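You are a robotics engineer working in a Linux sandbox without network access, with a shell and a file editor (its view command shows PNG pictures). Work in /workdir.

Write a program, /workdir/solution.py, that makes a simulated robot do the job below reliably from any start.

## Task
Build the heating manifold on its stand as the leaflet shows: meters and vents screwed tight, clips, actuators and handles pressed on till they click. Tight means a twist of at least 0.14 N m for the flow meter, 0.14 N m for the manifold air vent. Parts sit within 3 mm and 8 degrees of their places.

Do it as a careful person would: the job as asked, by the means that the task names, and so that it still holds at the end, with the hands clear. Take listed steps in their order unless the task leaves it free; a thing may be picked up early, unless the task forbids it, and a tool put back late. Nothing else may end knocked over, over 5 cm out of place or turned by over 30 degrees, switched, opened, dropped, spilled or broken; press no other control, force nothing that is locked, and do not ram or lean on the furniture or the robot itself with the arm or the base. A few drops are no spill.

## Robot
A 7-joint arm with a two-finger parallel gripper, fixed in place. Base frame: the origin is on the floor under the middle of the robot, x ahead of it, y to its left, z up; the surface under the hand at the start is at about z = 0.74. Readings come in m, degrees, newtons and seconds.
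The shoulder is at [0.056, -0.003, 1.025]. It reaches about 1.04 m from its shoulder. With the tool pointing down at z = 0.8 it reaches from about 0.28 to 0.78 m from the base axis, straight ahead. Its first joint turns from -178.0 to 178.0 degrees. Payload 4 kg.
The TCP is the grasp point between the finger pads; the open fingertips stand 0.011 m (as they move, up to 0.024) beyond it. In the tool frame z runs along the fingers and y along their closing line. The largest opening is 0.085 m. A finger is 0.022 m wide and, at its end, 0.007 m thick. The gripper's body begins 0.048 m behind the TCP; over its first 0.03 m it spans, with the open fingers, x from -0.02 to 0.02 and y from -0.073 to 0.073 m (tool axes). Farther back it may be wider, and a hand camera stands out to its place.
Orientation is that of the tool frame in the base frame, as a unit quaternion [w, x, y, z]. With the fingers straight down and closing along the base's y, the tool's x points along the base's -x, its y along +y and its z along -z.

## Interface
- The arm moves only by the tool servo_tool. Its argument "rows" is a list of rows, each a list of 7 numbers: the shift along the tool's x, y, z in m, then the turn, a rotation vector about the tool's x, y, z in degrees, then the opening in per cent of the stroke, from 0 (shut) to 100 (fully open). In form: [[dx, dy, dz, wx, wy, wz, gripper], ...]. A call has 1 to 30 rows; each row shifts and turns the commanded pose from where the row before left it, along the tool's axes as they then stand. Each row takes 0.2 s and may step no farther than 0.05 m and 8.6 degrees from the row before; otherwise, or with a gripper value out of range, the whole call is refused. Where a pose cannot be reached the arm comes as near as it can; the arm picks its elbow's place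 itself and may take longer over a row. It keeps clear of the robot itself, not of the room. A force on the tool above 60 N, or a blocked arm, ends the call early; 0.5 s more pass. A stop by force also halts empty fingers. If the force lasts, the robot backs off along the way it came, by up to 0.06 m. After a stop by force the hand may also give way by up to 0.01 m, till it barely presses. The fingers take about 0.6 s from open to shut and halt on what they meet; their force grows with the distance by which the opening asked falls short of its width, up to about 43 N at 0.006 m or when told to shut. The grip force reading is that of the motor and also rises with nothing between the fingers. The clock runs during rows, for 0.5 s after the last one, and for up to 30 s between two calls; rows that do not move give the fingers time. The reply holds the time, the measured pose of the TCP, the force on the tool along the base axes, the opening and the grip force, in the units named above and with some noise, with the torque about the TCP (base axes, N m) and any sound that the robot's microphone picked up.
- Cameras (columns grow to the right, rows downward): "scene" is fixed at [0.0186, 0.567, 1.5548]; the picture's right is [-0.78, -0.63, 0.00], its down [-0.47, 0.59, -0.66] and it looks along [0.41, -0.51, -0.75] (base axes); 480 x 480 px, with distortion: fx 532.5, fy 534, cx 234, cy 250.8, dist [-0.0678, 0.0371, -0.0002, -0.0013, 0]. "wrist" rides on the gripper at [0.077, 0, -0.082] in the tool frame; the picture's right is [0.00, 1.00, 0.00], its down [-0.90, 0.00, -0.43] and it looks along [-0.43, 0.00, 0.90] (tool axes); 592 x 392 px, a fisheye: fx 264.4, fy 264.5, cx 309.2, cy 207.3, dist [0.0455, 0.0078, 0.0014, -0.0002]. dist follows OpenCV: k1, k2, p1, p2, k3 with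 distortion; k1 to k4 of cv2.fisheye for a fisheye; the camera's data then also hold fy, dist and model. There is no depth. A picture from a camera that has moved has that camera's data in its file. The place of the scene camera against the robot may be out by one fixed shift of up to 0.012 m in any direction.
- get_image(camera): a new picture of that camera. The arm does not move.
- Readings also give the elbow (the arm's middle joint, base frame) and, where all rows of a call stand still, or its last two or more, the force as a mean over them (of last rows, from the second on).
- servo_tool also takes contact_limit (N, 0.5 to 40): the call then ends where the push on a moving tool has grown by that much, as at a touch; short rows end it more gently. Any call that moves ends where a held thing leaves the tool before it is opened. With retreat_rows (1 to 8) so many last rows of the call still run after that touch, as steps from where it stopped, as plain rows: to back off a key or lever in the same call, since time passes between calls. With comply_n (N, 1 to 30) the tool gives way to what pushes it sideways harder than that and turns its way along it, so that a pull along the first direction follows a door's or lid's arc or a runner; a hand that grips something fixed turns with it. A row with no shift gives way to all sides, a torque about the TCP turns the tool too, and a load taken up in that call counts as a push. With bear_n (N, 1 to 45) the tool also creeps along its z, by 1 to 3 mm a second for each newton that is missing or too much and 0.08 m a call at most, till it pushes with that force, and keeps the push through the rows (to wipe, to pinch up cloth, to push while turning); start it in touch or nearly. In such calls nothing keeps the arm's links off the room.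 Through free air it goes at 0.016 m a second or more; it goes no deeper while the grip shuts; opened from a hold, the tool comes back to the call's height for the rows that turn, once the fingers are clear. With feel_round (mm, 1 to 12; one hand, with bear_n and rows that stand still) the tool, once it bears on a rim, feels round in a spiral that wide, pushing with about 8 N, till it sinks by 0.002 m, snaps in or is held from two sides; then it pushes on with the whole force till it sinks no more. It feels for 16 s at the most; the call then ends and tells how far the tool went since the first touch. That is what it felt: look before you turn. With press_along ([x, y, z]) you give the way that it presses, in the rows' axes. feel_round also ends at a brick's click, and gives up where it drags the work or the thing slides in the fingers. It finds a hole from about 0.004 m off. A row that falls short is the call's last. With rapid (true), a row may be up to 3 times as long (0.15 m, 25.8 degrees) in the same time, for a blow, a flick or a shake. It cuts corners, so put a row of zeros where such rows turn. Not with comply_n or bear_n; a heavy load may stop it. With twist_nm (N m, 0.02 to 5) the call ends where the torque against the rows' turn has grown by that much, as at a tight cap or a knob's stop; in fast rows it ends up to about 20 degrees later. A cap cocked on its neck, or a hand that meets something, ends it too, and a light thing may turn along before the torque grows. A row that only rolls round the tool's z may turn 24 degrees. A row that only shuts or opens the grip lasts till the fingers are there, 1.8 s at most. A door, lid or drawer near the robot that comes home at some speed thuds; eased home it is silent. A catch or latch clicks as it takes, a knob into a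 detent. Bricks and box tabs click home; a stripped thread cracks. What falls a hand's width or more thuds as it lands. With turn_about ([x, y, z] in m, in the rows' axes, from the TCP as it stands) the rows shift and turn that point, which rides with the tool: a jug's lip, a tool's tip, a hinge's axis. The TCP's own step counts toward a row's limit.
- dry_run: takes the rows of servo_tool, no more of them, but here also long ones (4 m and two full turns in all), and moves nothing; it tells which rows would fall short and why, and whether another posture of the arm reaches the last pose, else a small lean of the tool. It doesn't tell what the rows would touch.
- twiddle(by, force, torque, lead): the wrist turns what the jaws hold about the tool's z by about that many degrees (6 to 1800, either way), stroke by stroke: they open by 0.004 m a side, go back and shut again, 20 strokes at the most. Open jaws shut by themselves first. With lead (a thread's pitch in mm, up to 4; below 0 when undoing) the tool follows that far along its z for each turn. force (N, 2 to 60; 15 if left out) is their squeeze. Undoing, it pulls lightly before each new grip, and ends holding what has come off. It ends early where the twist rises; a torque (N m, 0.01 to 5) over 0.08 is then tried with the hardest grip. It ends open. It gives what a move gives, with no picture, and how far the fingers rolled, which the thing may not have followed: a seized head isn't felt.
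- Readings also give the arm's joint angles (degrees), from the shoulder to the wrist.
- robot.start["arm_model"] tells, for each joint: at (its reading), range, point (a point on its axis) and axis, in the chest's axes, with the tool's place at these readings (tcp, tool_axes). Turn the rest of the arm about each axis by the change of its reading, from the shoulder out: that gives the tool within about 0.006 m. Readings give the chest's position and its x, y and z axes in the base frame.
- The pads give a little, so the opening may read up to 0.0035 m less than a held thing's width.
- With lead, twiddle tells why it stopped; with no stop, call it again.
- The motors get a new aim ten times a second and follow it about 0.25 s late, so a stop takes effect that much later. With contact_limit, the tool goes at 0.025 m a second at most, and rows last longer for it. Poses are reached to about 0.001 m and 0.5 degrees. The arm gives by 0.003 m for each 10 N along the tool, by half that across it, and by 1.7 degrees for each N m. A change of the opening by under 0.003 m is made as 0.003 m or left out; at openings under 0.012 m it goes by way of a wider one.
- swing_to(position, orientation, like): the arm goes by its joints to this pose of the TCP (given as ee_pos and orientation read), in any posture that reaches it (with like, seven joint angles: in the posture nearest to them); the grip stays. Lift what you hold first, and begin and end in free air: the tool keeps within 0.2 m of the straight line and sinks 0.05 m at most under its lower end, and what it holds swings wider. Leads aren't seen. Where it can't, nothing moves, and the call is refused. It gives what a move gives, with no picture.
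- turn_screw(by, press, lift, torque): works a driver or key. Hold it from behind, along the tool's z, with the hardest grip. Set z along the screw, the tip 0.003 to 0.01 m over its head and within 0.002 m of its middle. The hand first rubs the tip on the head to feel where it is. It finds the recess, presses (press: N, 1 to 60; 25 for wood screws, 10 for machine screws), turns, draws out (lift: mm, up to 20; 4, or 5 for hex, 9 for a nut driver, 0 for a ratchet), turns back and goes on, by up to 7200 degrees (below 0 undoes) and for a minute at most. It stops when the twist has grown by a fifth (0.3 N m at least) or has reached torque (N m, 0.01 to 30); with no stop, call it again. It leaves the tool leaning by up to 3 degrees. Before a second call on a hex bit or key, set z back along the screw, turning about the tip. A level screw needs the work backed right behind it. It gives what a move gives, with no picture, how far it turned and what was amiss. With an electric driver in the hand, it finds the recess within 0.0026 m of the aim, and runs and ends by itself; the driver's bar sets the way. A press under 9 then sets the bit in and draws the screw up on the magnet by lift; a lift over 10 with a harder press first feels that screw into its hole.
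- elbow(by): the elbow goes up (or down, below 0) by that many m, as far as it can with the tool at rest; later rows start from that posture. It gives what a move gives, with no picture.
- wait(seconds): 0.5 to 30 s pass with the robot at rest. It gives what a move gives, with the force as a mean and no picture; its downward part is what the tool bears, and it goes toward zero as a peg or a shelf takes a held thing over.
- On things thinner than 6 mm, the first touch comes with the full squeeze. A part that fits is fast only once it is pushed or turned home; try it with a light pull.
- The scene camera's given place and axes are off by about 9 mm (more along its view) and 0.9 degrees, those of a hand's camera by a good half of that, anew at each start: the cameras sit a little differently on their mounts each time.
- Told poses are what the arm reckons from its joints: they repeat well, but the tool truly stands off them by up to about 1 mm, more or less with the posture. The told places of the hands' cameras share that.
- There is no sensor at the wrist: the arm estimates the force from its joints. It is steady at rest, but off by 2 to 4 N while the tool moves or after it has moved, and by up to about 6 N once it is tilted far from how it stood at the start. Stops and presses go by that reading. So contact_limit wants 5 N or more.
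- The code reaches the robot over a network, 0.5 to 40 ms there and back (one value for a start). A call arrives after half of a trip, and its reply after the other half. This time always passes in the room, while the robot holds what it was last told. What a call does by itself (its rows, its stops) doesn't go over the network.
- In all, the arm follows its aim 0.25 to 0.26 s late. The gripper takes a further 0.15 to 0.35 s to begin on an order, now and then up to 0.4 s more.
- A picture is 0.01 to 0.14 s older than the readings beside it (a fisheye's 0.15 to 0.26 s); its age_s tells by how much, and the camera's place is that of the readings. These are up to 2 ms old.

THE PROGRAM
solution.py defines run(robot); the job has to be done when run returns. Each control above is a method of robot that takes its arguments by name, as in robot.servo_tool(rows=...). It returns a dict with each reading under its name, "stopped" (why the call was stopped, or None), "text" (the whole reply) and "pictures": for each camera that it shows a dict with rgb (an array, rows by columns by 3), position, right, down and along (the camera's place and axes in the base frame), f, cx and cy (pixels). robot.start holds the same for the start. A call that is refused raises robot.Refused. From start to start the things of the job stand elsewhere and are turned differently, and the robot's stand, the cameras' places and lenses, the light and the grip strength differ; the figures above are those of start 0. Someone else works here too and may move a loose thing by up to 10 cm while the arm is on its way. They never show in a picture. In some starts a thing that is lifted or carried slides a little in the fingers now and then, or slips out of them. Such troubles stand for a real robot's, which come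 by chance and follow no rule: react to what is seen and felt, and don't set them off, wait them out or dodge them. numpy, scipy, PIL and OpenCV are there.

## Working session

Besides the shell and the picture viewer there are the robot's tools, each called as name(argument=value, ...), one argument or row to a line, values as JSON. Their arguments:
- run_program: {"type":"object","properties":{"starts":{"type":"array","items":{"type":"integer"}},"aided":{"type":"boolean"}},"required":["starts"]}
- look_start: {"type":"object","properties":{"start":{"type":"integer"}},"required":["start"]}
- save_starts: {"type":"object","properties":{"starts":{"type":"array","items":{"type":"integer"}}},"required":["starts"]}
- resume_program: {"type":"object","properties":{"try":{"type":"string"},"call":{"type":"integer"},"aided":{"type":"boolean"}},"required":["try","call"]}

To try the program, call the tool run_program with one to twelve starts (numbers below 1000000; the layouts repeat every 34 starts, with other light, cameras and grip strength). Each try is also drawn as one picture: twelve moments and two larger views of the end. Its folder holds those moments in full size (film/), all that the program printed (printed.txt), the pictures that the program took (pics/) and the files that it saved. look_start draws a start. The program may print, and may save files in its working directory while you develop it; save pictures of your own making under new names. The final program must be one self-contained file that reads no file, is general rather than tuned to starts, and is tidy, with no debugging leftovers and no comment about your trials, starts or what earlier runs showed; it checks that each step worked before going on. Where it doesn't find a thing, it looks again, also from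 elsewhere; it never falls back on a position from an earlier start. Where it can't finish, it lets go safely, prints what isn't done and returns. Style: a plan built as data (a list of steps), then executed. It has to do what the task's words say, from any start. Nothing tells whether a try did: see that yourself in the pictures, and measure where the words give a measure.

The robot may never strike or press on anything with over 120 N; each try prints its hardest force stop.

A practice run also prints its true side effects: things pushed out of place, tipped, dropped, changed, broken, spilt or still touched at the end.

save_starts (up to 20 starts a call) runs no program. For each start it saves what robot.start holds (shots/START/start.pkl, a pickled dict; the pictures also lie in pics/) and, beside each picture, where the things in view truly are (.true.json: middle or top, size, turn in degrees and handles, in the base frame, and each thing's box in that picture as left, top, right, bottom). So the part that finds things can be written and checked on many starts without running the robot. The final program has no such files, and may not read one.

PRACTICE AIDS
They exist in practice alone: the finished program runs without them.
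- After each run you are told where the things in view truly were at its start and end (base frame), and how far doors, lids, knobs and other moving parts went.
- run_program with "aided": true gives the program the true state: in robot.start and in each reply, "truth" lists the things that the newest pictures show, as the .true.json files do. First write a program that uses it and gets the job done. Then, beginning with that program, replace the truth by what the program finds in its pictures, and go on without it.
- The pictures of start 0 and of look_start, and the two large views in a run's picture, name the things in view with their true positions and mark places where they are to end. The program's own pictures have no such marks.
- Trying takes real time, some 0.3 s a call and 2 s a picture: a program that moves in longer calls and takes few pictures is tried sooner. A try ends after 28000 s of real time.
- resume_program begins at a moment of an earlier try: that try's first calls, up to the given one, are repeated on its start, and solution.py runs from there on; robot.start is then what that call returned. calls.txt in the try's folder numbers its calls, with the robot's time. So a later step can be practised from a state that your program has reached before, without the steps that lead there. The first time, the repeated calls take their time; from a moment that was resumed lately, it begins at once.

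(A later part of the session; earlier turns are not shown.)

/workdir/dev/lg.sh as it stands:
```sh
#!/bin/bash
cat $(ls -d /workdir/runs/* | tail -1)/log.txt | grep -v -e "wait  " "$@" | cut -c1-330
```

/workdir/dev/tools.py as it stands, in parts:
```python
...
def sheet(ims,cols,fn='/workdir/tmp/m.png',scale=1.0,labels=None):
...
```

```bash
cd /workdir && cat > dev/sh.py <<'EOF'
import pickle,sys,glob
sys.path.insert(0,'/workdir')
from dev.tools import sheet
D=pickle.load(open(sorted(glob.glob('/workdir/runs/*'))[-1]+'/D.pkl','rb'))
print([(i,d['tag']) for i,d in enumerate(D)])
k=[int(x) for x in sys.argv[1:]] or range(len(D))
sheet([D[i]['pic']['rgb'][20:380,110:510] for i in k],4,labels=['%d %s'%(i,D[i]['tag']) for i in k])
EOF
dev/lg.sh -e " fine " -e " up " -e "swing" -e "servo  "; python3 dev/sh.py
```

```text
1 servo jaws 92.2 [ 513.3 -148.   955.4] F [-0.4, -0.6, 1.4] M [0.07, -0.05, -0.04] w 0.0704 0.0
   survey handle q 0.69 [ 403.9 -249.4  747.6] -135.9
10 servo jaws 102.1 [ 380.1 -282.2  830.2] F [-1.6, -1.4, 1.2] M [0.28, -0.13, -0.06] w 0.0644 0.1
14 servo grasp 114.8 [ 392.1 -260.5  763.9] F [1.3, -2.3, 4.2] M [0.09, 0.54, 0.26] w 0.0644 0.0
15 servo jaws 116.6 [ 392.  -260.5  764. ] F [1.5, -2.6, 4.4] M [0.1, 0.56, 0.26] w 0.0499 39.7
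16 servo still 117.7 [ 392.  -260.5  764. ] F [1.4, -2.3, 4.3] M [0.09, 0.53, 0.24] w 0.0499 40.2
17 servo lift 119.4 [ 391.7 -260.7  784.3] F [0.5, 0.5, 1.7] M [-0.11, 0.21, -0.07] w 0.0499 39.5
18 servo lift 120.9 [ 391.8 -260.7  865.3] F [-0.4, -1.0, 1.6] M [0.07, 0.1, 0.01] w 0.0499 40.6
   inhand q 0.52 dcentre [-4.5  1.2  2. ] drot [-0.7 -2.9  0.1]
31 servo set to [ 427.9 -275.7  766.8] 138.2 [ 429.2 -278.6  792.5] F [-2.4, -2.2, 0.2] M [0.19, -0.3, 0.11] w 0.0499 39.8 stops so far: 1, the hardest at 68 N stopped in row 5: TOUCH
32 servo still 139.3 [ 429.6 -278.1  792.7] F [-0.8, -0.4, -0.5] M [-0.17, -0.14, 0.05] w 0.0499 39.7 stops so far: 1, the hardest at 68 N
35 servo jaws 141.6 [ 429.5 -278.2  792.8] F [-1.5, 0.4, 0.0] M [-0.11, -0.17, 0.18] w 0.06 0.0 stops so far: 1, the hardest at 68 N
36 servo lift 143.5 [ 429.9 -277.9  842.9] F [-0.1, 0.0, -0.9] M [-0.22, 0.17, -0.06] w 0.06 0.0 stops so far: 1, the hardest at 68 N
   survey standing q 0.04 [ 424.5 -286.8  750.5] -26.2
47 servo jaws 160.5 [ 394.8 -321.4  829.7] F [-1.7, -0.7, 3.9] M [0.09, 0.04, -0.05] w 0.0639 0.0 stops so far: 1, the hardest at 68 N
51 servo grasp 174.0 [ 424.5 -286.8  769. ] F [0.4, -0.4, 1.5] M [0.16, 0.26, -0.05] w 0.0639 0.0 stops so far: 1, the hardest at 68 N
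52 servo jaws 175.9 [ 424.5 -286.8  769.2] F [0.3, -0.5, 1.6] M [0.16, 0.25, -0.06] w 0.0179 40.2 stops so far: 1, the hardest at 68 N
53 servo still 177.0 [ 424.5 -286.8  769.2] F [0.2, -0.5, 1.7] M [0.16, 0.24, -0.04] w 0.0179 39.8 stops so far: 1, the hardest at 68 N
54 servo lift 178.7 [ 424.2 -287.   789.4] F [-1.5, -2.3, 1.6] M [0.4, -0.1, -0.27] w 0.0179 40.2 stops so far: 1, the hardest at 68 N
55 servo lift 180.2 [ 424.6 -286.7  869.7] F [0.4, -0.1, 1.5] M [0.19, 0.12, -0.13] w 0.0179 39.4 stops so far: 1, the hardest at 68 N
   inhand q 0.23 dcentre [-2.9 -0.   0.3] drot [-0.2 -5.5  0.3]
66 servo set to [478.5  83.9 858.8] 197.5 [478.7  83.8 853.5] F [0.2, -0.9, 2.5] M [0.32, 0.16, -0.13] w 0.0179 40.4 stops so far: 1, the hardest at 68 N
67 servo still 198.6 [478.8  83.8 853.7] F [0.3, -0.9, 2.4] M [0.32, 0.18, -0.11] w 0.0179 39.6 stops so far: 1, the hardest at 68 N
70 servo jaws 201.1 [478.8  83.8 853.7] F [0.2, -0.7, 2.8] M [0.3, 0.15, -0.11] w 0.06 0.1 heard: thud stops so far: 1, the hardest at 68 N
71 servo lift 203.0 [478.2  83.4 903.4] F [0.0, -1.1, -1.0] M [0.28, 0.12, -0.35] w 0.06 0.1 stops so far: 1, the hardest at 68 N
74 servo jaws 205.7 [478.1  83.4 903.2] F [0.3, -0.8, -1.2] M [0.24, 0.17, -0.32] w 0.0 32.1 stops so far: 1, the hardest at 68 N
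85 servo touch; home z 869.6 222.7 [478.8  83.3 867.9] F [-2.6, -2.6, 2.2] M [0.44, -0.23, 0.04] w 0.0 32.3 stops so far: 1, the hardest at 68 N
86 servo still 223.8 [479.1  83.4 868.3] F [-2.7, -2.3, 2.2] M [0.4, -0.21, 0.03] w 0.0 32.6 stops so far: 1, the hardest at 68 N
87 servo bear 10 225.9 [479.5  83.6 862.6] F [-4.0, -1.9, 9.5] M [0.41, -0.08, 0.07] w 0.0 30.3 stops so far: 1, the hardest at 68 N
88 servo bear 15 228.0 [479.5  83.6 862.6] F [-5.7, -2.2, 15.8] M [0.39, -0.01, 0.07] w 0.0 29.6 stops so far: 1, the hardest at 68 N
89 servo bear 20 230.1 [479.5  83.6 862.6] F [-7.1, -2.6, 19.6] M [0.39, -0.05, 0.08] w 0.0 29.8 stops so far: 1, the hardest at 68 N
90 servo bear 25 232.2 [479.5  83.6 862.5] F [-8.0, -2.5, 24.1] M [0.38, 0.04, 0.09] w 0.0 30.2 stops so far: 1, the hardest at 68 N
91 servo bear 30 234.3 [479.6  83.7 862.4] F [-9.8, -2.8, 29.8] M [0.36, 0.04, 0.03] w 0.0 29.3 stops so far: 1, the hardest at 68 N
92 servo bear 35 236.4 [479.6  85.8 859.9] F [-9.0, 1.5, 35.4] M [0.3, 0.1, 0.01] w 0.0 29.8 stops so far: 1, the hardest at 68 N
93 servo bear 40 238.5 [479.6  85.8 859.8] F [-10.6, 1.4, 41.4] M [0.24, 0.18, -0.01] w 0.0 29.4 stops so far: 1, the hardest at 68 N
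94 servo bear 45 240.6 [479.6  85.8 859.8] F [-11.6, 1.1, 45.7] M [0.24, 0.22, -0.01] w 0.0 29.4 stops so far: 1, the hardest at 68 N
95 servo lift 242.3 [479.3  83.6 878.2] F [-0.5, -1.0, 0.7] M [0.19, 0.18, -0.15] w 0.0 31.9 stops so far: 1, the hardest at 68 N
98 servo jaws 244.8 [479.1  83.6 878. ] F [-0.5, -1.1, 0.7] M [0.21, 0.18, -0.17] w 0.04 0.0 stops so far: 1, the hardest at 68 N
   survey meter q 0.63 [487.7 150.2 751. ] 33.7
107 servo jaws 259.2 [494.7 126.2 829.7] F [-12.7, 20.9, 3.5] M [0.2, 0.15, -0.53] w 0.0361 2.2 stops so far: 1, the hardest at 68 N
[(0, 'handle'), (1, 'handle'), (2, 'above'), (3, 'set'), (4, 'released'), (5, 'standing'), (6, 'standing'), (7, 'above'), (8, 'set'), (9, 'released'), (10, 'pressed'), (11, 'meter'), (12, 'meter')]
```

```bash
cd /workdir && sed -n 18,34p runs/014_start3/log.txt | cut -c1-260; python3 dev/sh.py 2 3 4 5 7 8 9 12
```

```text
19 servo up 121.9 [ 392.7 -260.4  919.8] F [0.1, -1.1, 3.7] M [-0.14, 0.06, 0.11] w 0.0499 39.6
20 swing  128.4 [ 428.3 -275.8  919.9] F [-2.2, 1.0, -1.7] M [-0.42, -0.09, 0.3] w 0.0499 39.9
21 servo  129.5 [ 428.1 -280.1  817.7] F [-4.9, -5.9, 25.2] M [2.21, -1.3, 0.25] w 0.0499 39.9
22 servo  130.4 [ 429.5 -280.6  811.6] F [-9.9, -6.8, 41.2] M [3.92, -2.05, 0.7] w 0.0499 40.0
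23 servo fine [ -1.6   4.9 -19.8] 131.3 [ 430.1 -280.9  806.1] F [-9.2, -12.0, 57.9] M [5.52, -2.8, 0.61] w 0.0499 39.6
24 servo fine [ -2.2   5.2 -14.3] 132.0 [ 431.4 -281.5  805. ] F [0.4, 0.7, 0.1] M [-0.05, 0.15, -0.03] w 0.0499 39.8 stops so far: 1, the hardest at 68 N stopped in row 2: the force on the tool passed its limit at 68 N (the readings are from after the stop); 
25 servo fine [ -3.5   5.8 -13.2] 132.9 [ 429.5 -280.2  801.2] F [0.6, -5.7, 12.7] M [1.2, -0.57, -0.25] w 0.0499 39.5 stops so far: 1, the hardest at 68 N
26 servo fine [-1.6  4.5 -9.4] 133.8 [ 428.7 -279.5  798.2] F [-1.6, -7.8, 18.6] M [1.86, -0.77, -0.17] w 0.0499 40.1 stops so far: 1, the hardest at 68 N
27 servo fine [-0.8  3.8 -6.4] 134.7 [ 428.5 -278.6  796.5] F [-1.3, -12.8, 24.0] M [2.68, -1.15, -0.55] w 0.0499 39.7 stops so far: 1, the hardest at 68 N
28 servo fine [-0.6  2.9 -4.7] 135.6 [ 428.6 -278.4  795.4] F [-1.7, -16.0, 28.5] M [3.4, -1.42, -0.63] w 0.0499 40.3 stops so far: 1, the hardest at 68 N
29 wait  136.6 [ 428.6 -278.3  795.3] F [-1.8, -16.1, 28.5] M [3.46, -1.37, -0.65] w 0.0499 38.8 stops so far: 1, the hardest at 68 N
   inhand q 0.52 dcentre [-4.5  1.2  2. ] drot [-0.7 -2.9  0.1]
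31 servo set to [ 427.9 -275.7  766.8] 138.2 [ 429.2 -278.6  792.5] F [-2.4, -2.2, 0.2] M [0.19, -0.3, 0.11] w 0.0499 39.8 stops so far: 1, the hardest at 68 N stopped in row 5: TOUCH
32 servo still 139.3 [ 429.6 -278.1  792.7] F [-0.8, -0.4, -0.5] M [-0.17, -0.14, 0.05] w 0.0499 39.7 stops so far: 1, the hardest at 68 N
33 wait  140.3 [ 429.5 -278.2  792.8] F [-1.6, -0.2, 1.1] M [0.01, -0.19, 0.15] w 0.0499 39.1 stops so far: 1, the hardest at 68 N
35 servo jaws 141.6 [ 429.5 -278.2  792.8] F [-1.5, 0.4, 0.0] M [-0.11, -0.17, 0.18] w 0.06 0.0 stops so far: 1, the hardest at 68 N
36 servo lift 143.5 [ 429.9 -277.9  842.9] F [-0.1, 0.0, -0.9] M [-0.22, 0.17, -0.06] w 0.06 0.0 stops so far: 1, the hardest at 68 N
[(0, 'handle'), (1, 'handle'), (2, 'above'), (3, 'set'), (4, 'released'), (5, 'standing'), (6, 'standing'), (7, 'above'), (8, 'set'), (9, 'released'), (10, 'pressed'), (11, 'meter'), (12, 'meter')]
```

View /workdir/tmp/m.png

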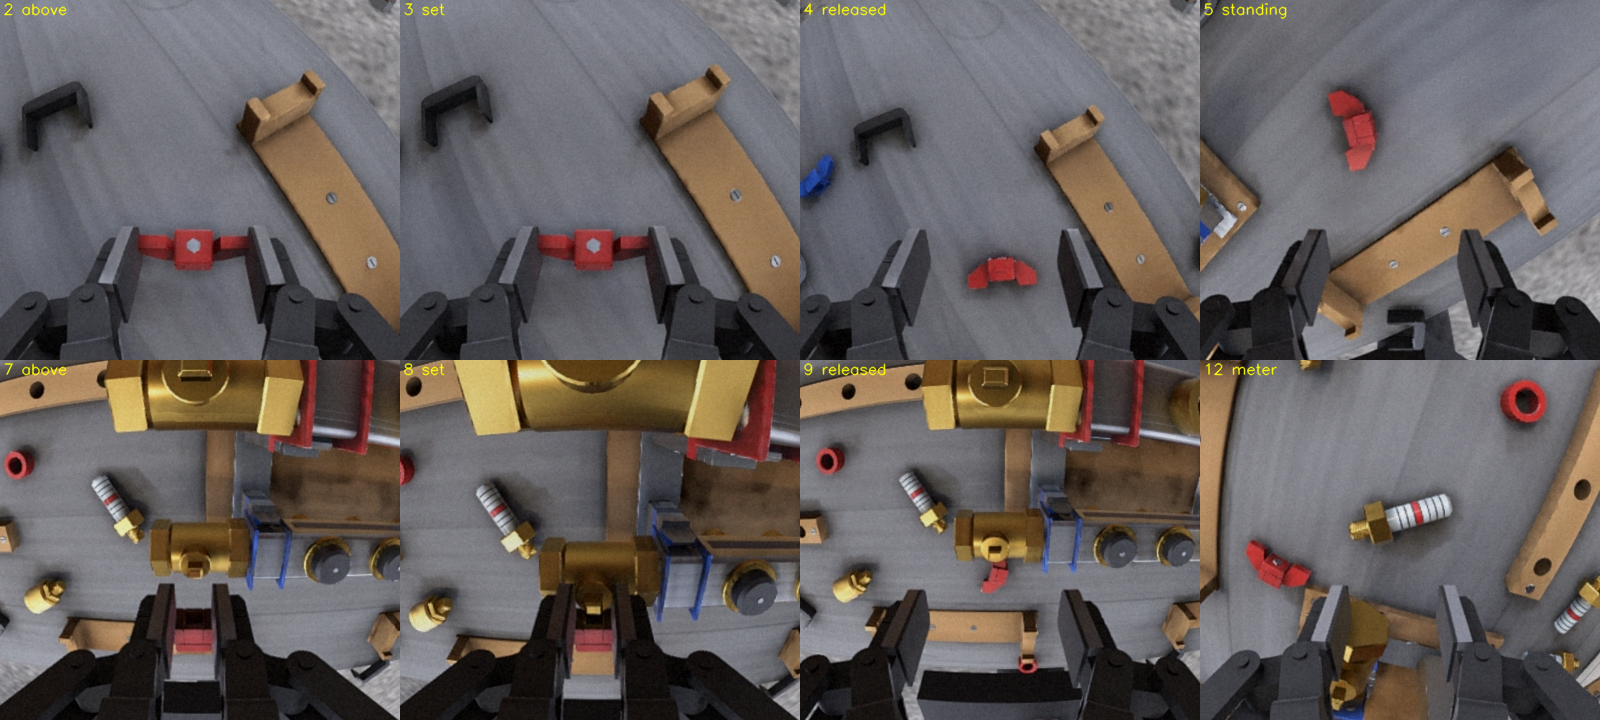

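```bash
cd /workdir
python3 - <<'EOF'
import pickle,numpy as np,json
np.set_printoptions(precision=3,suppress=True,linewidth=200)
for s in range(34):
    d=pickle.load(open(f'shots/{s}/start.pkl','rb'))
    if s==0: print(d.keys()); print(d['arm_model']); print({k:(v if k!='rgb' else v.shape) for k,v in d['pictures']['wrist'].items()})
    print(s,d['ee_pos'],d['orientation'],d['chest position'],np.array(d['pictures']['scene']['position']),np.array(d['pictures']['scene']['along']),np.array(d['joint angles']).round())
EOF
```

```text
dict_keys(['stopped', 'text', 'time_s', 'ee_pos', 'orientation', 'contact_force', 'moment', 'gripper_width', 'gripper_force', 'joint angles', 'elbow', 'chest position', 'chest axes', 'pictures', 'arm_model'])
{'at': [-50.7, 32.67, -79.2, 90.32, 32.24, 83.91, 149.65], 'range': [[-175.0, 175.0], [-126.0, 126.0], [-175.0, 175.0], [2.0, 145.0], [-175.0, 175.0], [-117.0, 117.0], [-175.0, 175.0]], 'point': [[0.06, 0.0, -0.1284], [0.0558, -0.0034, 0.0], [0.1228, -0.0953, 0.1771], [0.1924, -0.1784, 0.3576], [0.3688, -0.0688, 0.3389], [0.4596, -0.0154, 0.3277], [0.4596, -0.0153, 0.1603]], 'axis': [[0.0, 0.0, 1.0], [0.7738, 0.6334, 0.0], [-0.3419, 0.4177, -0.8418], [-0.3788, 0.7585, 0.5303], [-0.8581, -0.5025, 0.1057], [-0.5053, 0.8629, -0.0002], [-0.0004, 0.0, 1.0]], 'slides': [False, False, False, False, False, False, False], 'tcp': [0.4596, -0.0153, 0.0182], 'tool_axes': [[-1.0, 0.0, -0.0004], [-0.0001, 1.0, 0.0], [0.0004, 0.0, -1.0]]}
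{'position': array([ 0.382, -0.017,  1.124]), 'right': array([-0.001,  1.   ,  0.   ]), 'down': array([0.903, 0.001, 0.43 ]), 'along': array([ 0.43 ,  0.001, -0.903]), 'f': 264.4, 'cx': 309.2, 'cy': 207.3, 'fy': 264.5, 'dist': array([ 0.045,  0.008,  0.001, -0.   ]), 'model': 'fisheye', 'age_s': 0.18, 'rgb': (392, 592, 3)}
0 [0.4595, -0.0155, 1.0429] [0.0, 0.0, 1.0, 0.0] [0.0001, 0.0001, 1.0248] [0.019 0.567 1.555] [ 0.411 -0.513 -0.753] [-51.  33. -79.  90.  32.  84. 150.]
1 [0.4166, 0.1003, 1.0704] [0.001, 0.001, 1.0, -0.001] [0.0001, 0.0, 1.0248] [-0.036 -0.995  1.784] [ 0.372  0.612 -0.698] [-34.  19. -66.  91.  17.  81. 146.]
2 [0.4006, -0.2755, 1.0828] [0.0, -0.001, 1.0, 0.0] [-0.0002, -0.0, 1.0248] [0.273 0.696 1.647] [ 0.132 -0.595 -0.793] [ -21.   18.   26.   80.   -8.   84. -134.]
3 [0.3816, -0.2559, 1.126] [-0.001, -0.002, 1.0, 0.0] [-0.0001, -0.0001, 1.0249] [-0.103  1.029  1.602] [ 0.337 -0.752 -0.566] [ -18.   14.   29.   77.   -6.   91. -134.]
4 [0.4565, 0.0629, 1.0766] [0.002, 0.0, 1.0, 0.0] [0.0, -0.0001, 1.0247] [-0.811  0.661  1.68 ] [ 0.764 -0.2   -0.614] [-36.  25. -68.  85.  23.  85. 148.]
5 [0.417, 0.0817, 1.1288] [0.0, 0.0, 1.0, 0.0] [0.0, 0.0, 1.0248] [-0.079  1.33   2.229] [ 0.286 -0.596 -0.75 ] [-42.  26. -87.  82.  26.  96. 139.]
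6 [0.3874, 0.1881, 1.0795] [0.0, 0.0, 1.0, 0.0] [-0.0001, -0.0, 1.0248] [-0.108 -1.04   2.231] [ 0.328  0.502 -0.8  ] [  7.  11. -28.  90.   5.  81. 145.]
7 [0.4219, -0.0365, 1.1431] [0.001, 0.0, 1.0, 0.0] [0.0001, -0.0, 1.0248] [ 0.269 -0.79   1.496] [ 0.215  0.734 -0.644] [114. -32.  79.  83.  32. 102. 151.]
8 [0.2987, 0.229, 1.1268] [0.001, 0.0, 1.0, 0.0] [0.0001, 0.0001, 1.0248] [0.286 0.847 1.56 ] [ 0.226 -0.675 -0.702] [ 41.   2.  -3.  89.   0.  88. 136.]
9 [0.4231, -0.2504, 1.0716] [0.0, -0.001, 1.0, 0.0] [0.0001, 0.0, 1.0248] [-0.15   0.656  1.489] [ 0.571 -0.541 -0.618] [ -18.   18.   24.   81.   -7.   82. -138.]
10 [0.4458, -0.1125, 1.0496] [0.0, 0.0, 1.0, -0.001] [-0.0, 0.0001, 1.0249] [0.096 0.785 1.458] [ 0.397 -0.657 -0.641] [  15.   15.   41.   92.  -10.   77. -153.]
11 [0.3395, -0.31, 1.0883] [0.0, -0.001, 1.0, 0.0] [-0.0002, 0.0001, 1.0249] [-0.174  0.842  1.644] [ 0.488 -0.644 -0.589] [ -48.   14.    0.   82.    0.   84. -132.]
12 [0.0565, 0.3718, 1.1328] [0.0, 0.0, 1.0, 0.001] [-0.0001, 0.0, 1.0247] [-0.349  0.665  1.619] [ 0.627 -0.218 -0.748] [88.  8. -3. 82.  0. 90. 89.]
13 [0.4158, -0.1958, 1.141] [0.0, 0.0, 1.0, 0.0] [0.0001, -0.0002, 1.0247] [-0.099  0.791  1.541] [ 0.479 -0.6   -0.641] [ -13.   13.   22.   75.   -5.   93. -146.]
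14 [0.3468, -0.3018, 1.093] [0.0, 0.0, 1.0, -0.001] [0.0001, 0.0, 1.0247] [-0.068  0.493  1.549] [ 0.512 -0.443 -0.736] [ -46.   14.    0.   81.   -0.   84. -133.]
15 [0.1967, 0.3213, 1.1064] [0.0, 0.0, 1.0, 0.0] [0.0, -0.0002, 1.0249] [0.153 0.876 1.779] [ 0.215 -0.503 -0.837] [ 66.   5.  -0.  90.   0.  85. 113.]
16 [0.4403, -0.1331, 1.0882] [0.0, 0.001, 1.0, 0.0] [-0.0003, -0.0001, 1.0247] [0.07  0.624 1.745] [ 0.42  -0.41  -0.809] [   9.   14.   37.   86.   -8.   84. -152.]
17 [0.4293, 0.1647, 1.119] [0.0, 0.0, 1.0, 0.0] [-0.0, 0.0, 1.0247] [ 0.045 -0.823  1.942] [ 0.357  0.458 -0.814] [ -3.  16. -37.  78.   9.  89. 147.]
18 [0.4192, -0.3461, 1.0869] [0.0, -0.001, 1.0, -0.001] [-0.0002, 0.0001, 1.0248] [0.226 0.648 1.643] [ 0.172 -0.552 -0.816] [ -34.   26.   18.   66.   -8.   89. -130.]
19 [0.4536, 0.0754, 1.061] [0.0, 0.0, 1.0, -0.001] [0.0002, -0.0001, 1.0248] [ 0.028 -0.862  1.777] [ 0.352  0.611 -0.709] [-34.  26. -68.  88.  24.  83. 145.]
20 [0.2008, 0.3903, 1.0485] [0.0, 0.0, 1.0, 0.0] [-0.0001, -0.0002, 1.0247] [ 0.607 -0.375  1.683] [-0.161  0.573 -0.803] [ 69.  15.  -1.  88.   0.  76. 110.]
21 [0.4576, -0.0463, 1.0934] [0.0, 0.0, 1.0, -0.001] [0.0, 0.0001, 1.0246] [ 0.68  -0.142  1.706] [-0.211  0.439 -0.873] [  48.   32.   93.   86.  -32.   95. -137.]
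22 [0.4743, 0.1556, 1.126] [-0.001, -0.001, 1.0, 0.0] [-0.0, -0.0, 1.0249] [0.197 0.751 1.583] [ 0.164 -0.64  -0.75 ] [  3.  20. -28.  70.   9.  92. 152.]
23 [0.5208, -0.1738, 1.0396] [-0.001, -0.002, 1.0, 0.0] [-0.0, 0.0, 1.0248] [0.216 0.822 1.458] [ 0.181 -0.748 -0.639] [   1.   28.   37.   75.  -17.   82. -145.]
24 [0.3852, 0.2509, 1.1217] [0.0, 0.0, 1.0, 0.001] [-0.0001, 0.0, 1.0249] [ 0.833 -0.443  1.574] [-0.34   0.623 -0.704] [ 30.  14. -10.  77.   2.  89. 140.]
25 [0.4031, -0.1299, 1.1014] [0.0, 0.001, 1.0, 0.0] [-0.0002, 0.0001, 1.0246] [0.019 0.422 1.739] [ 0.284 -0.409 -0.867] [  17.    8.   45.   90.   -6.   85. -152.]
26 [0.4647, 0.1785, 1.14] [0.001, -0.001, 1.0, 0.0] [0.0001, -0.0002, 1.0248] [-0.16  -1.06   1.761] [ 0.461  0.614 -0.641] [  5.  20. -29.  67.  10.  95. 148.]
27 [0.4527, 0.0808, 1.1076] [0.0, -0.001, 1.0, 0.0] [-0.0001, -0.0001, 1.0248] [-0.192  0.658  1.596] [ 0.534 -0.293 -0.793] [-32.  23. -67.  80.  21.  90. 147.]
28 [0.3406, 0.16, 1.1282] [0.0, 0.0, 1.0, 0.0] [0.0001, -0.0001, 1.0247] [-0.399  0.468  1.621] [ 0.644 -0.082 -0.761] [ 18.   2. -12.  90.   0.  89. 150.]
29 [0.1846, 0.3278, 1.1209] [0.0, 0.0, 1.0, 0.0] [0.0001, 0.0001, 1.0248] [ 0.53  -0.715  1.737] [-0.1    0.769 -0.631] [ 69.   5.   0.  88.   0.  88. 111.]
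30 [0.2137, -0.4078, 1.0854] [0.0, -0.002, 1.0, -0.002] [0.0001, 0.0001, 1.0249] [0.519 0.28  1.757] [-0.098 -0.556 -0.825] [ -54.   17.   21.   80.   -6.   84. -104.]
31 [0.4504, -0.0947, 1.1339] [0.001, 0.0, 1.0, 0.0] [0.0001, -0.0001, 1.0247] [-0.204  0.446  1.703] [ 0.587 -0.048 -0.808] [  13.   13.   36.   78.   -8.   92. -158.]
32 [0.2084, -0.3122, 1.1067] [0.0, 0.001, 1.0, 0.0] [-0.0002, 0.0, 1.0249] [-0.003  0.449  1.65 ] [ 0.462 -0.437 -0.772] [ -65.    4.    0.   91.    0.   85. -115.]
33 [0.4564, 0.056, 1.1136] [0.0, 0.0, 1.0, 0.0] [-0.0, -0.0001, 1.0246] [-0.708  0.468  1.675] [ 0.792 -0.066 -0.607] [-35.  23. -66.  79.  21.  91. 152.]
```

```bash
cd /workdir && python3 - <<'EOF'
import pickle,numpy as np
from dev.tools import sheet
S=[pickle.load(open(f'shots/{s}/start.pkl','rb'))['pictures'] for s in range(34)]
k=[1,2,4,5,7,9,12,15,20,23,29,32]
sheet([S[i]['scene']['rgb'] for i in k],4,labels=k,scale=0.85)
EOF
```

```text
(no output)
```

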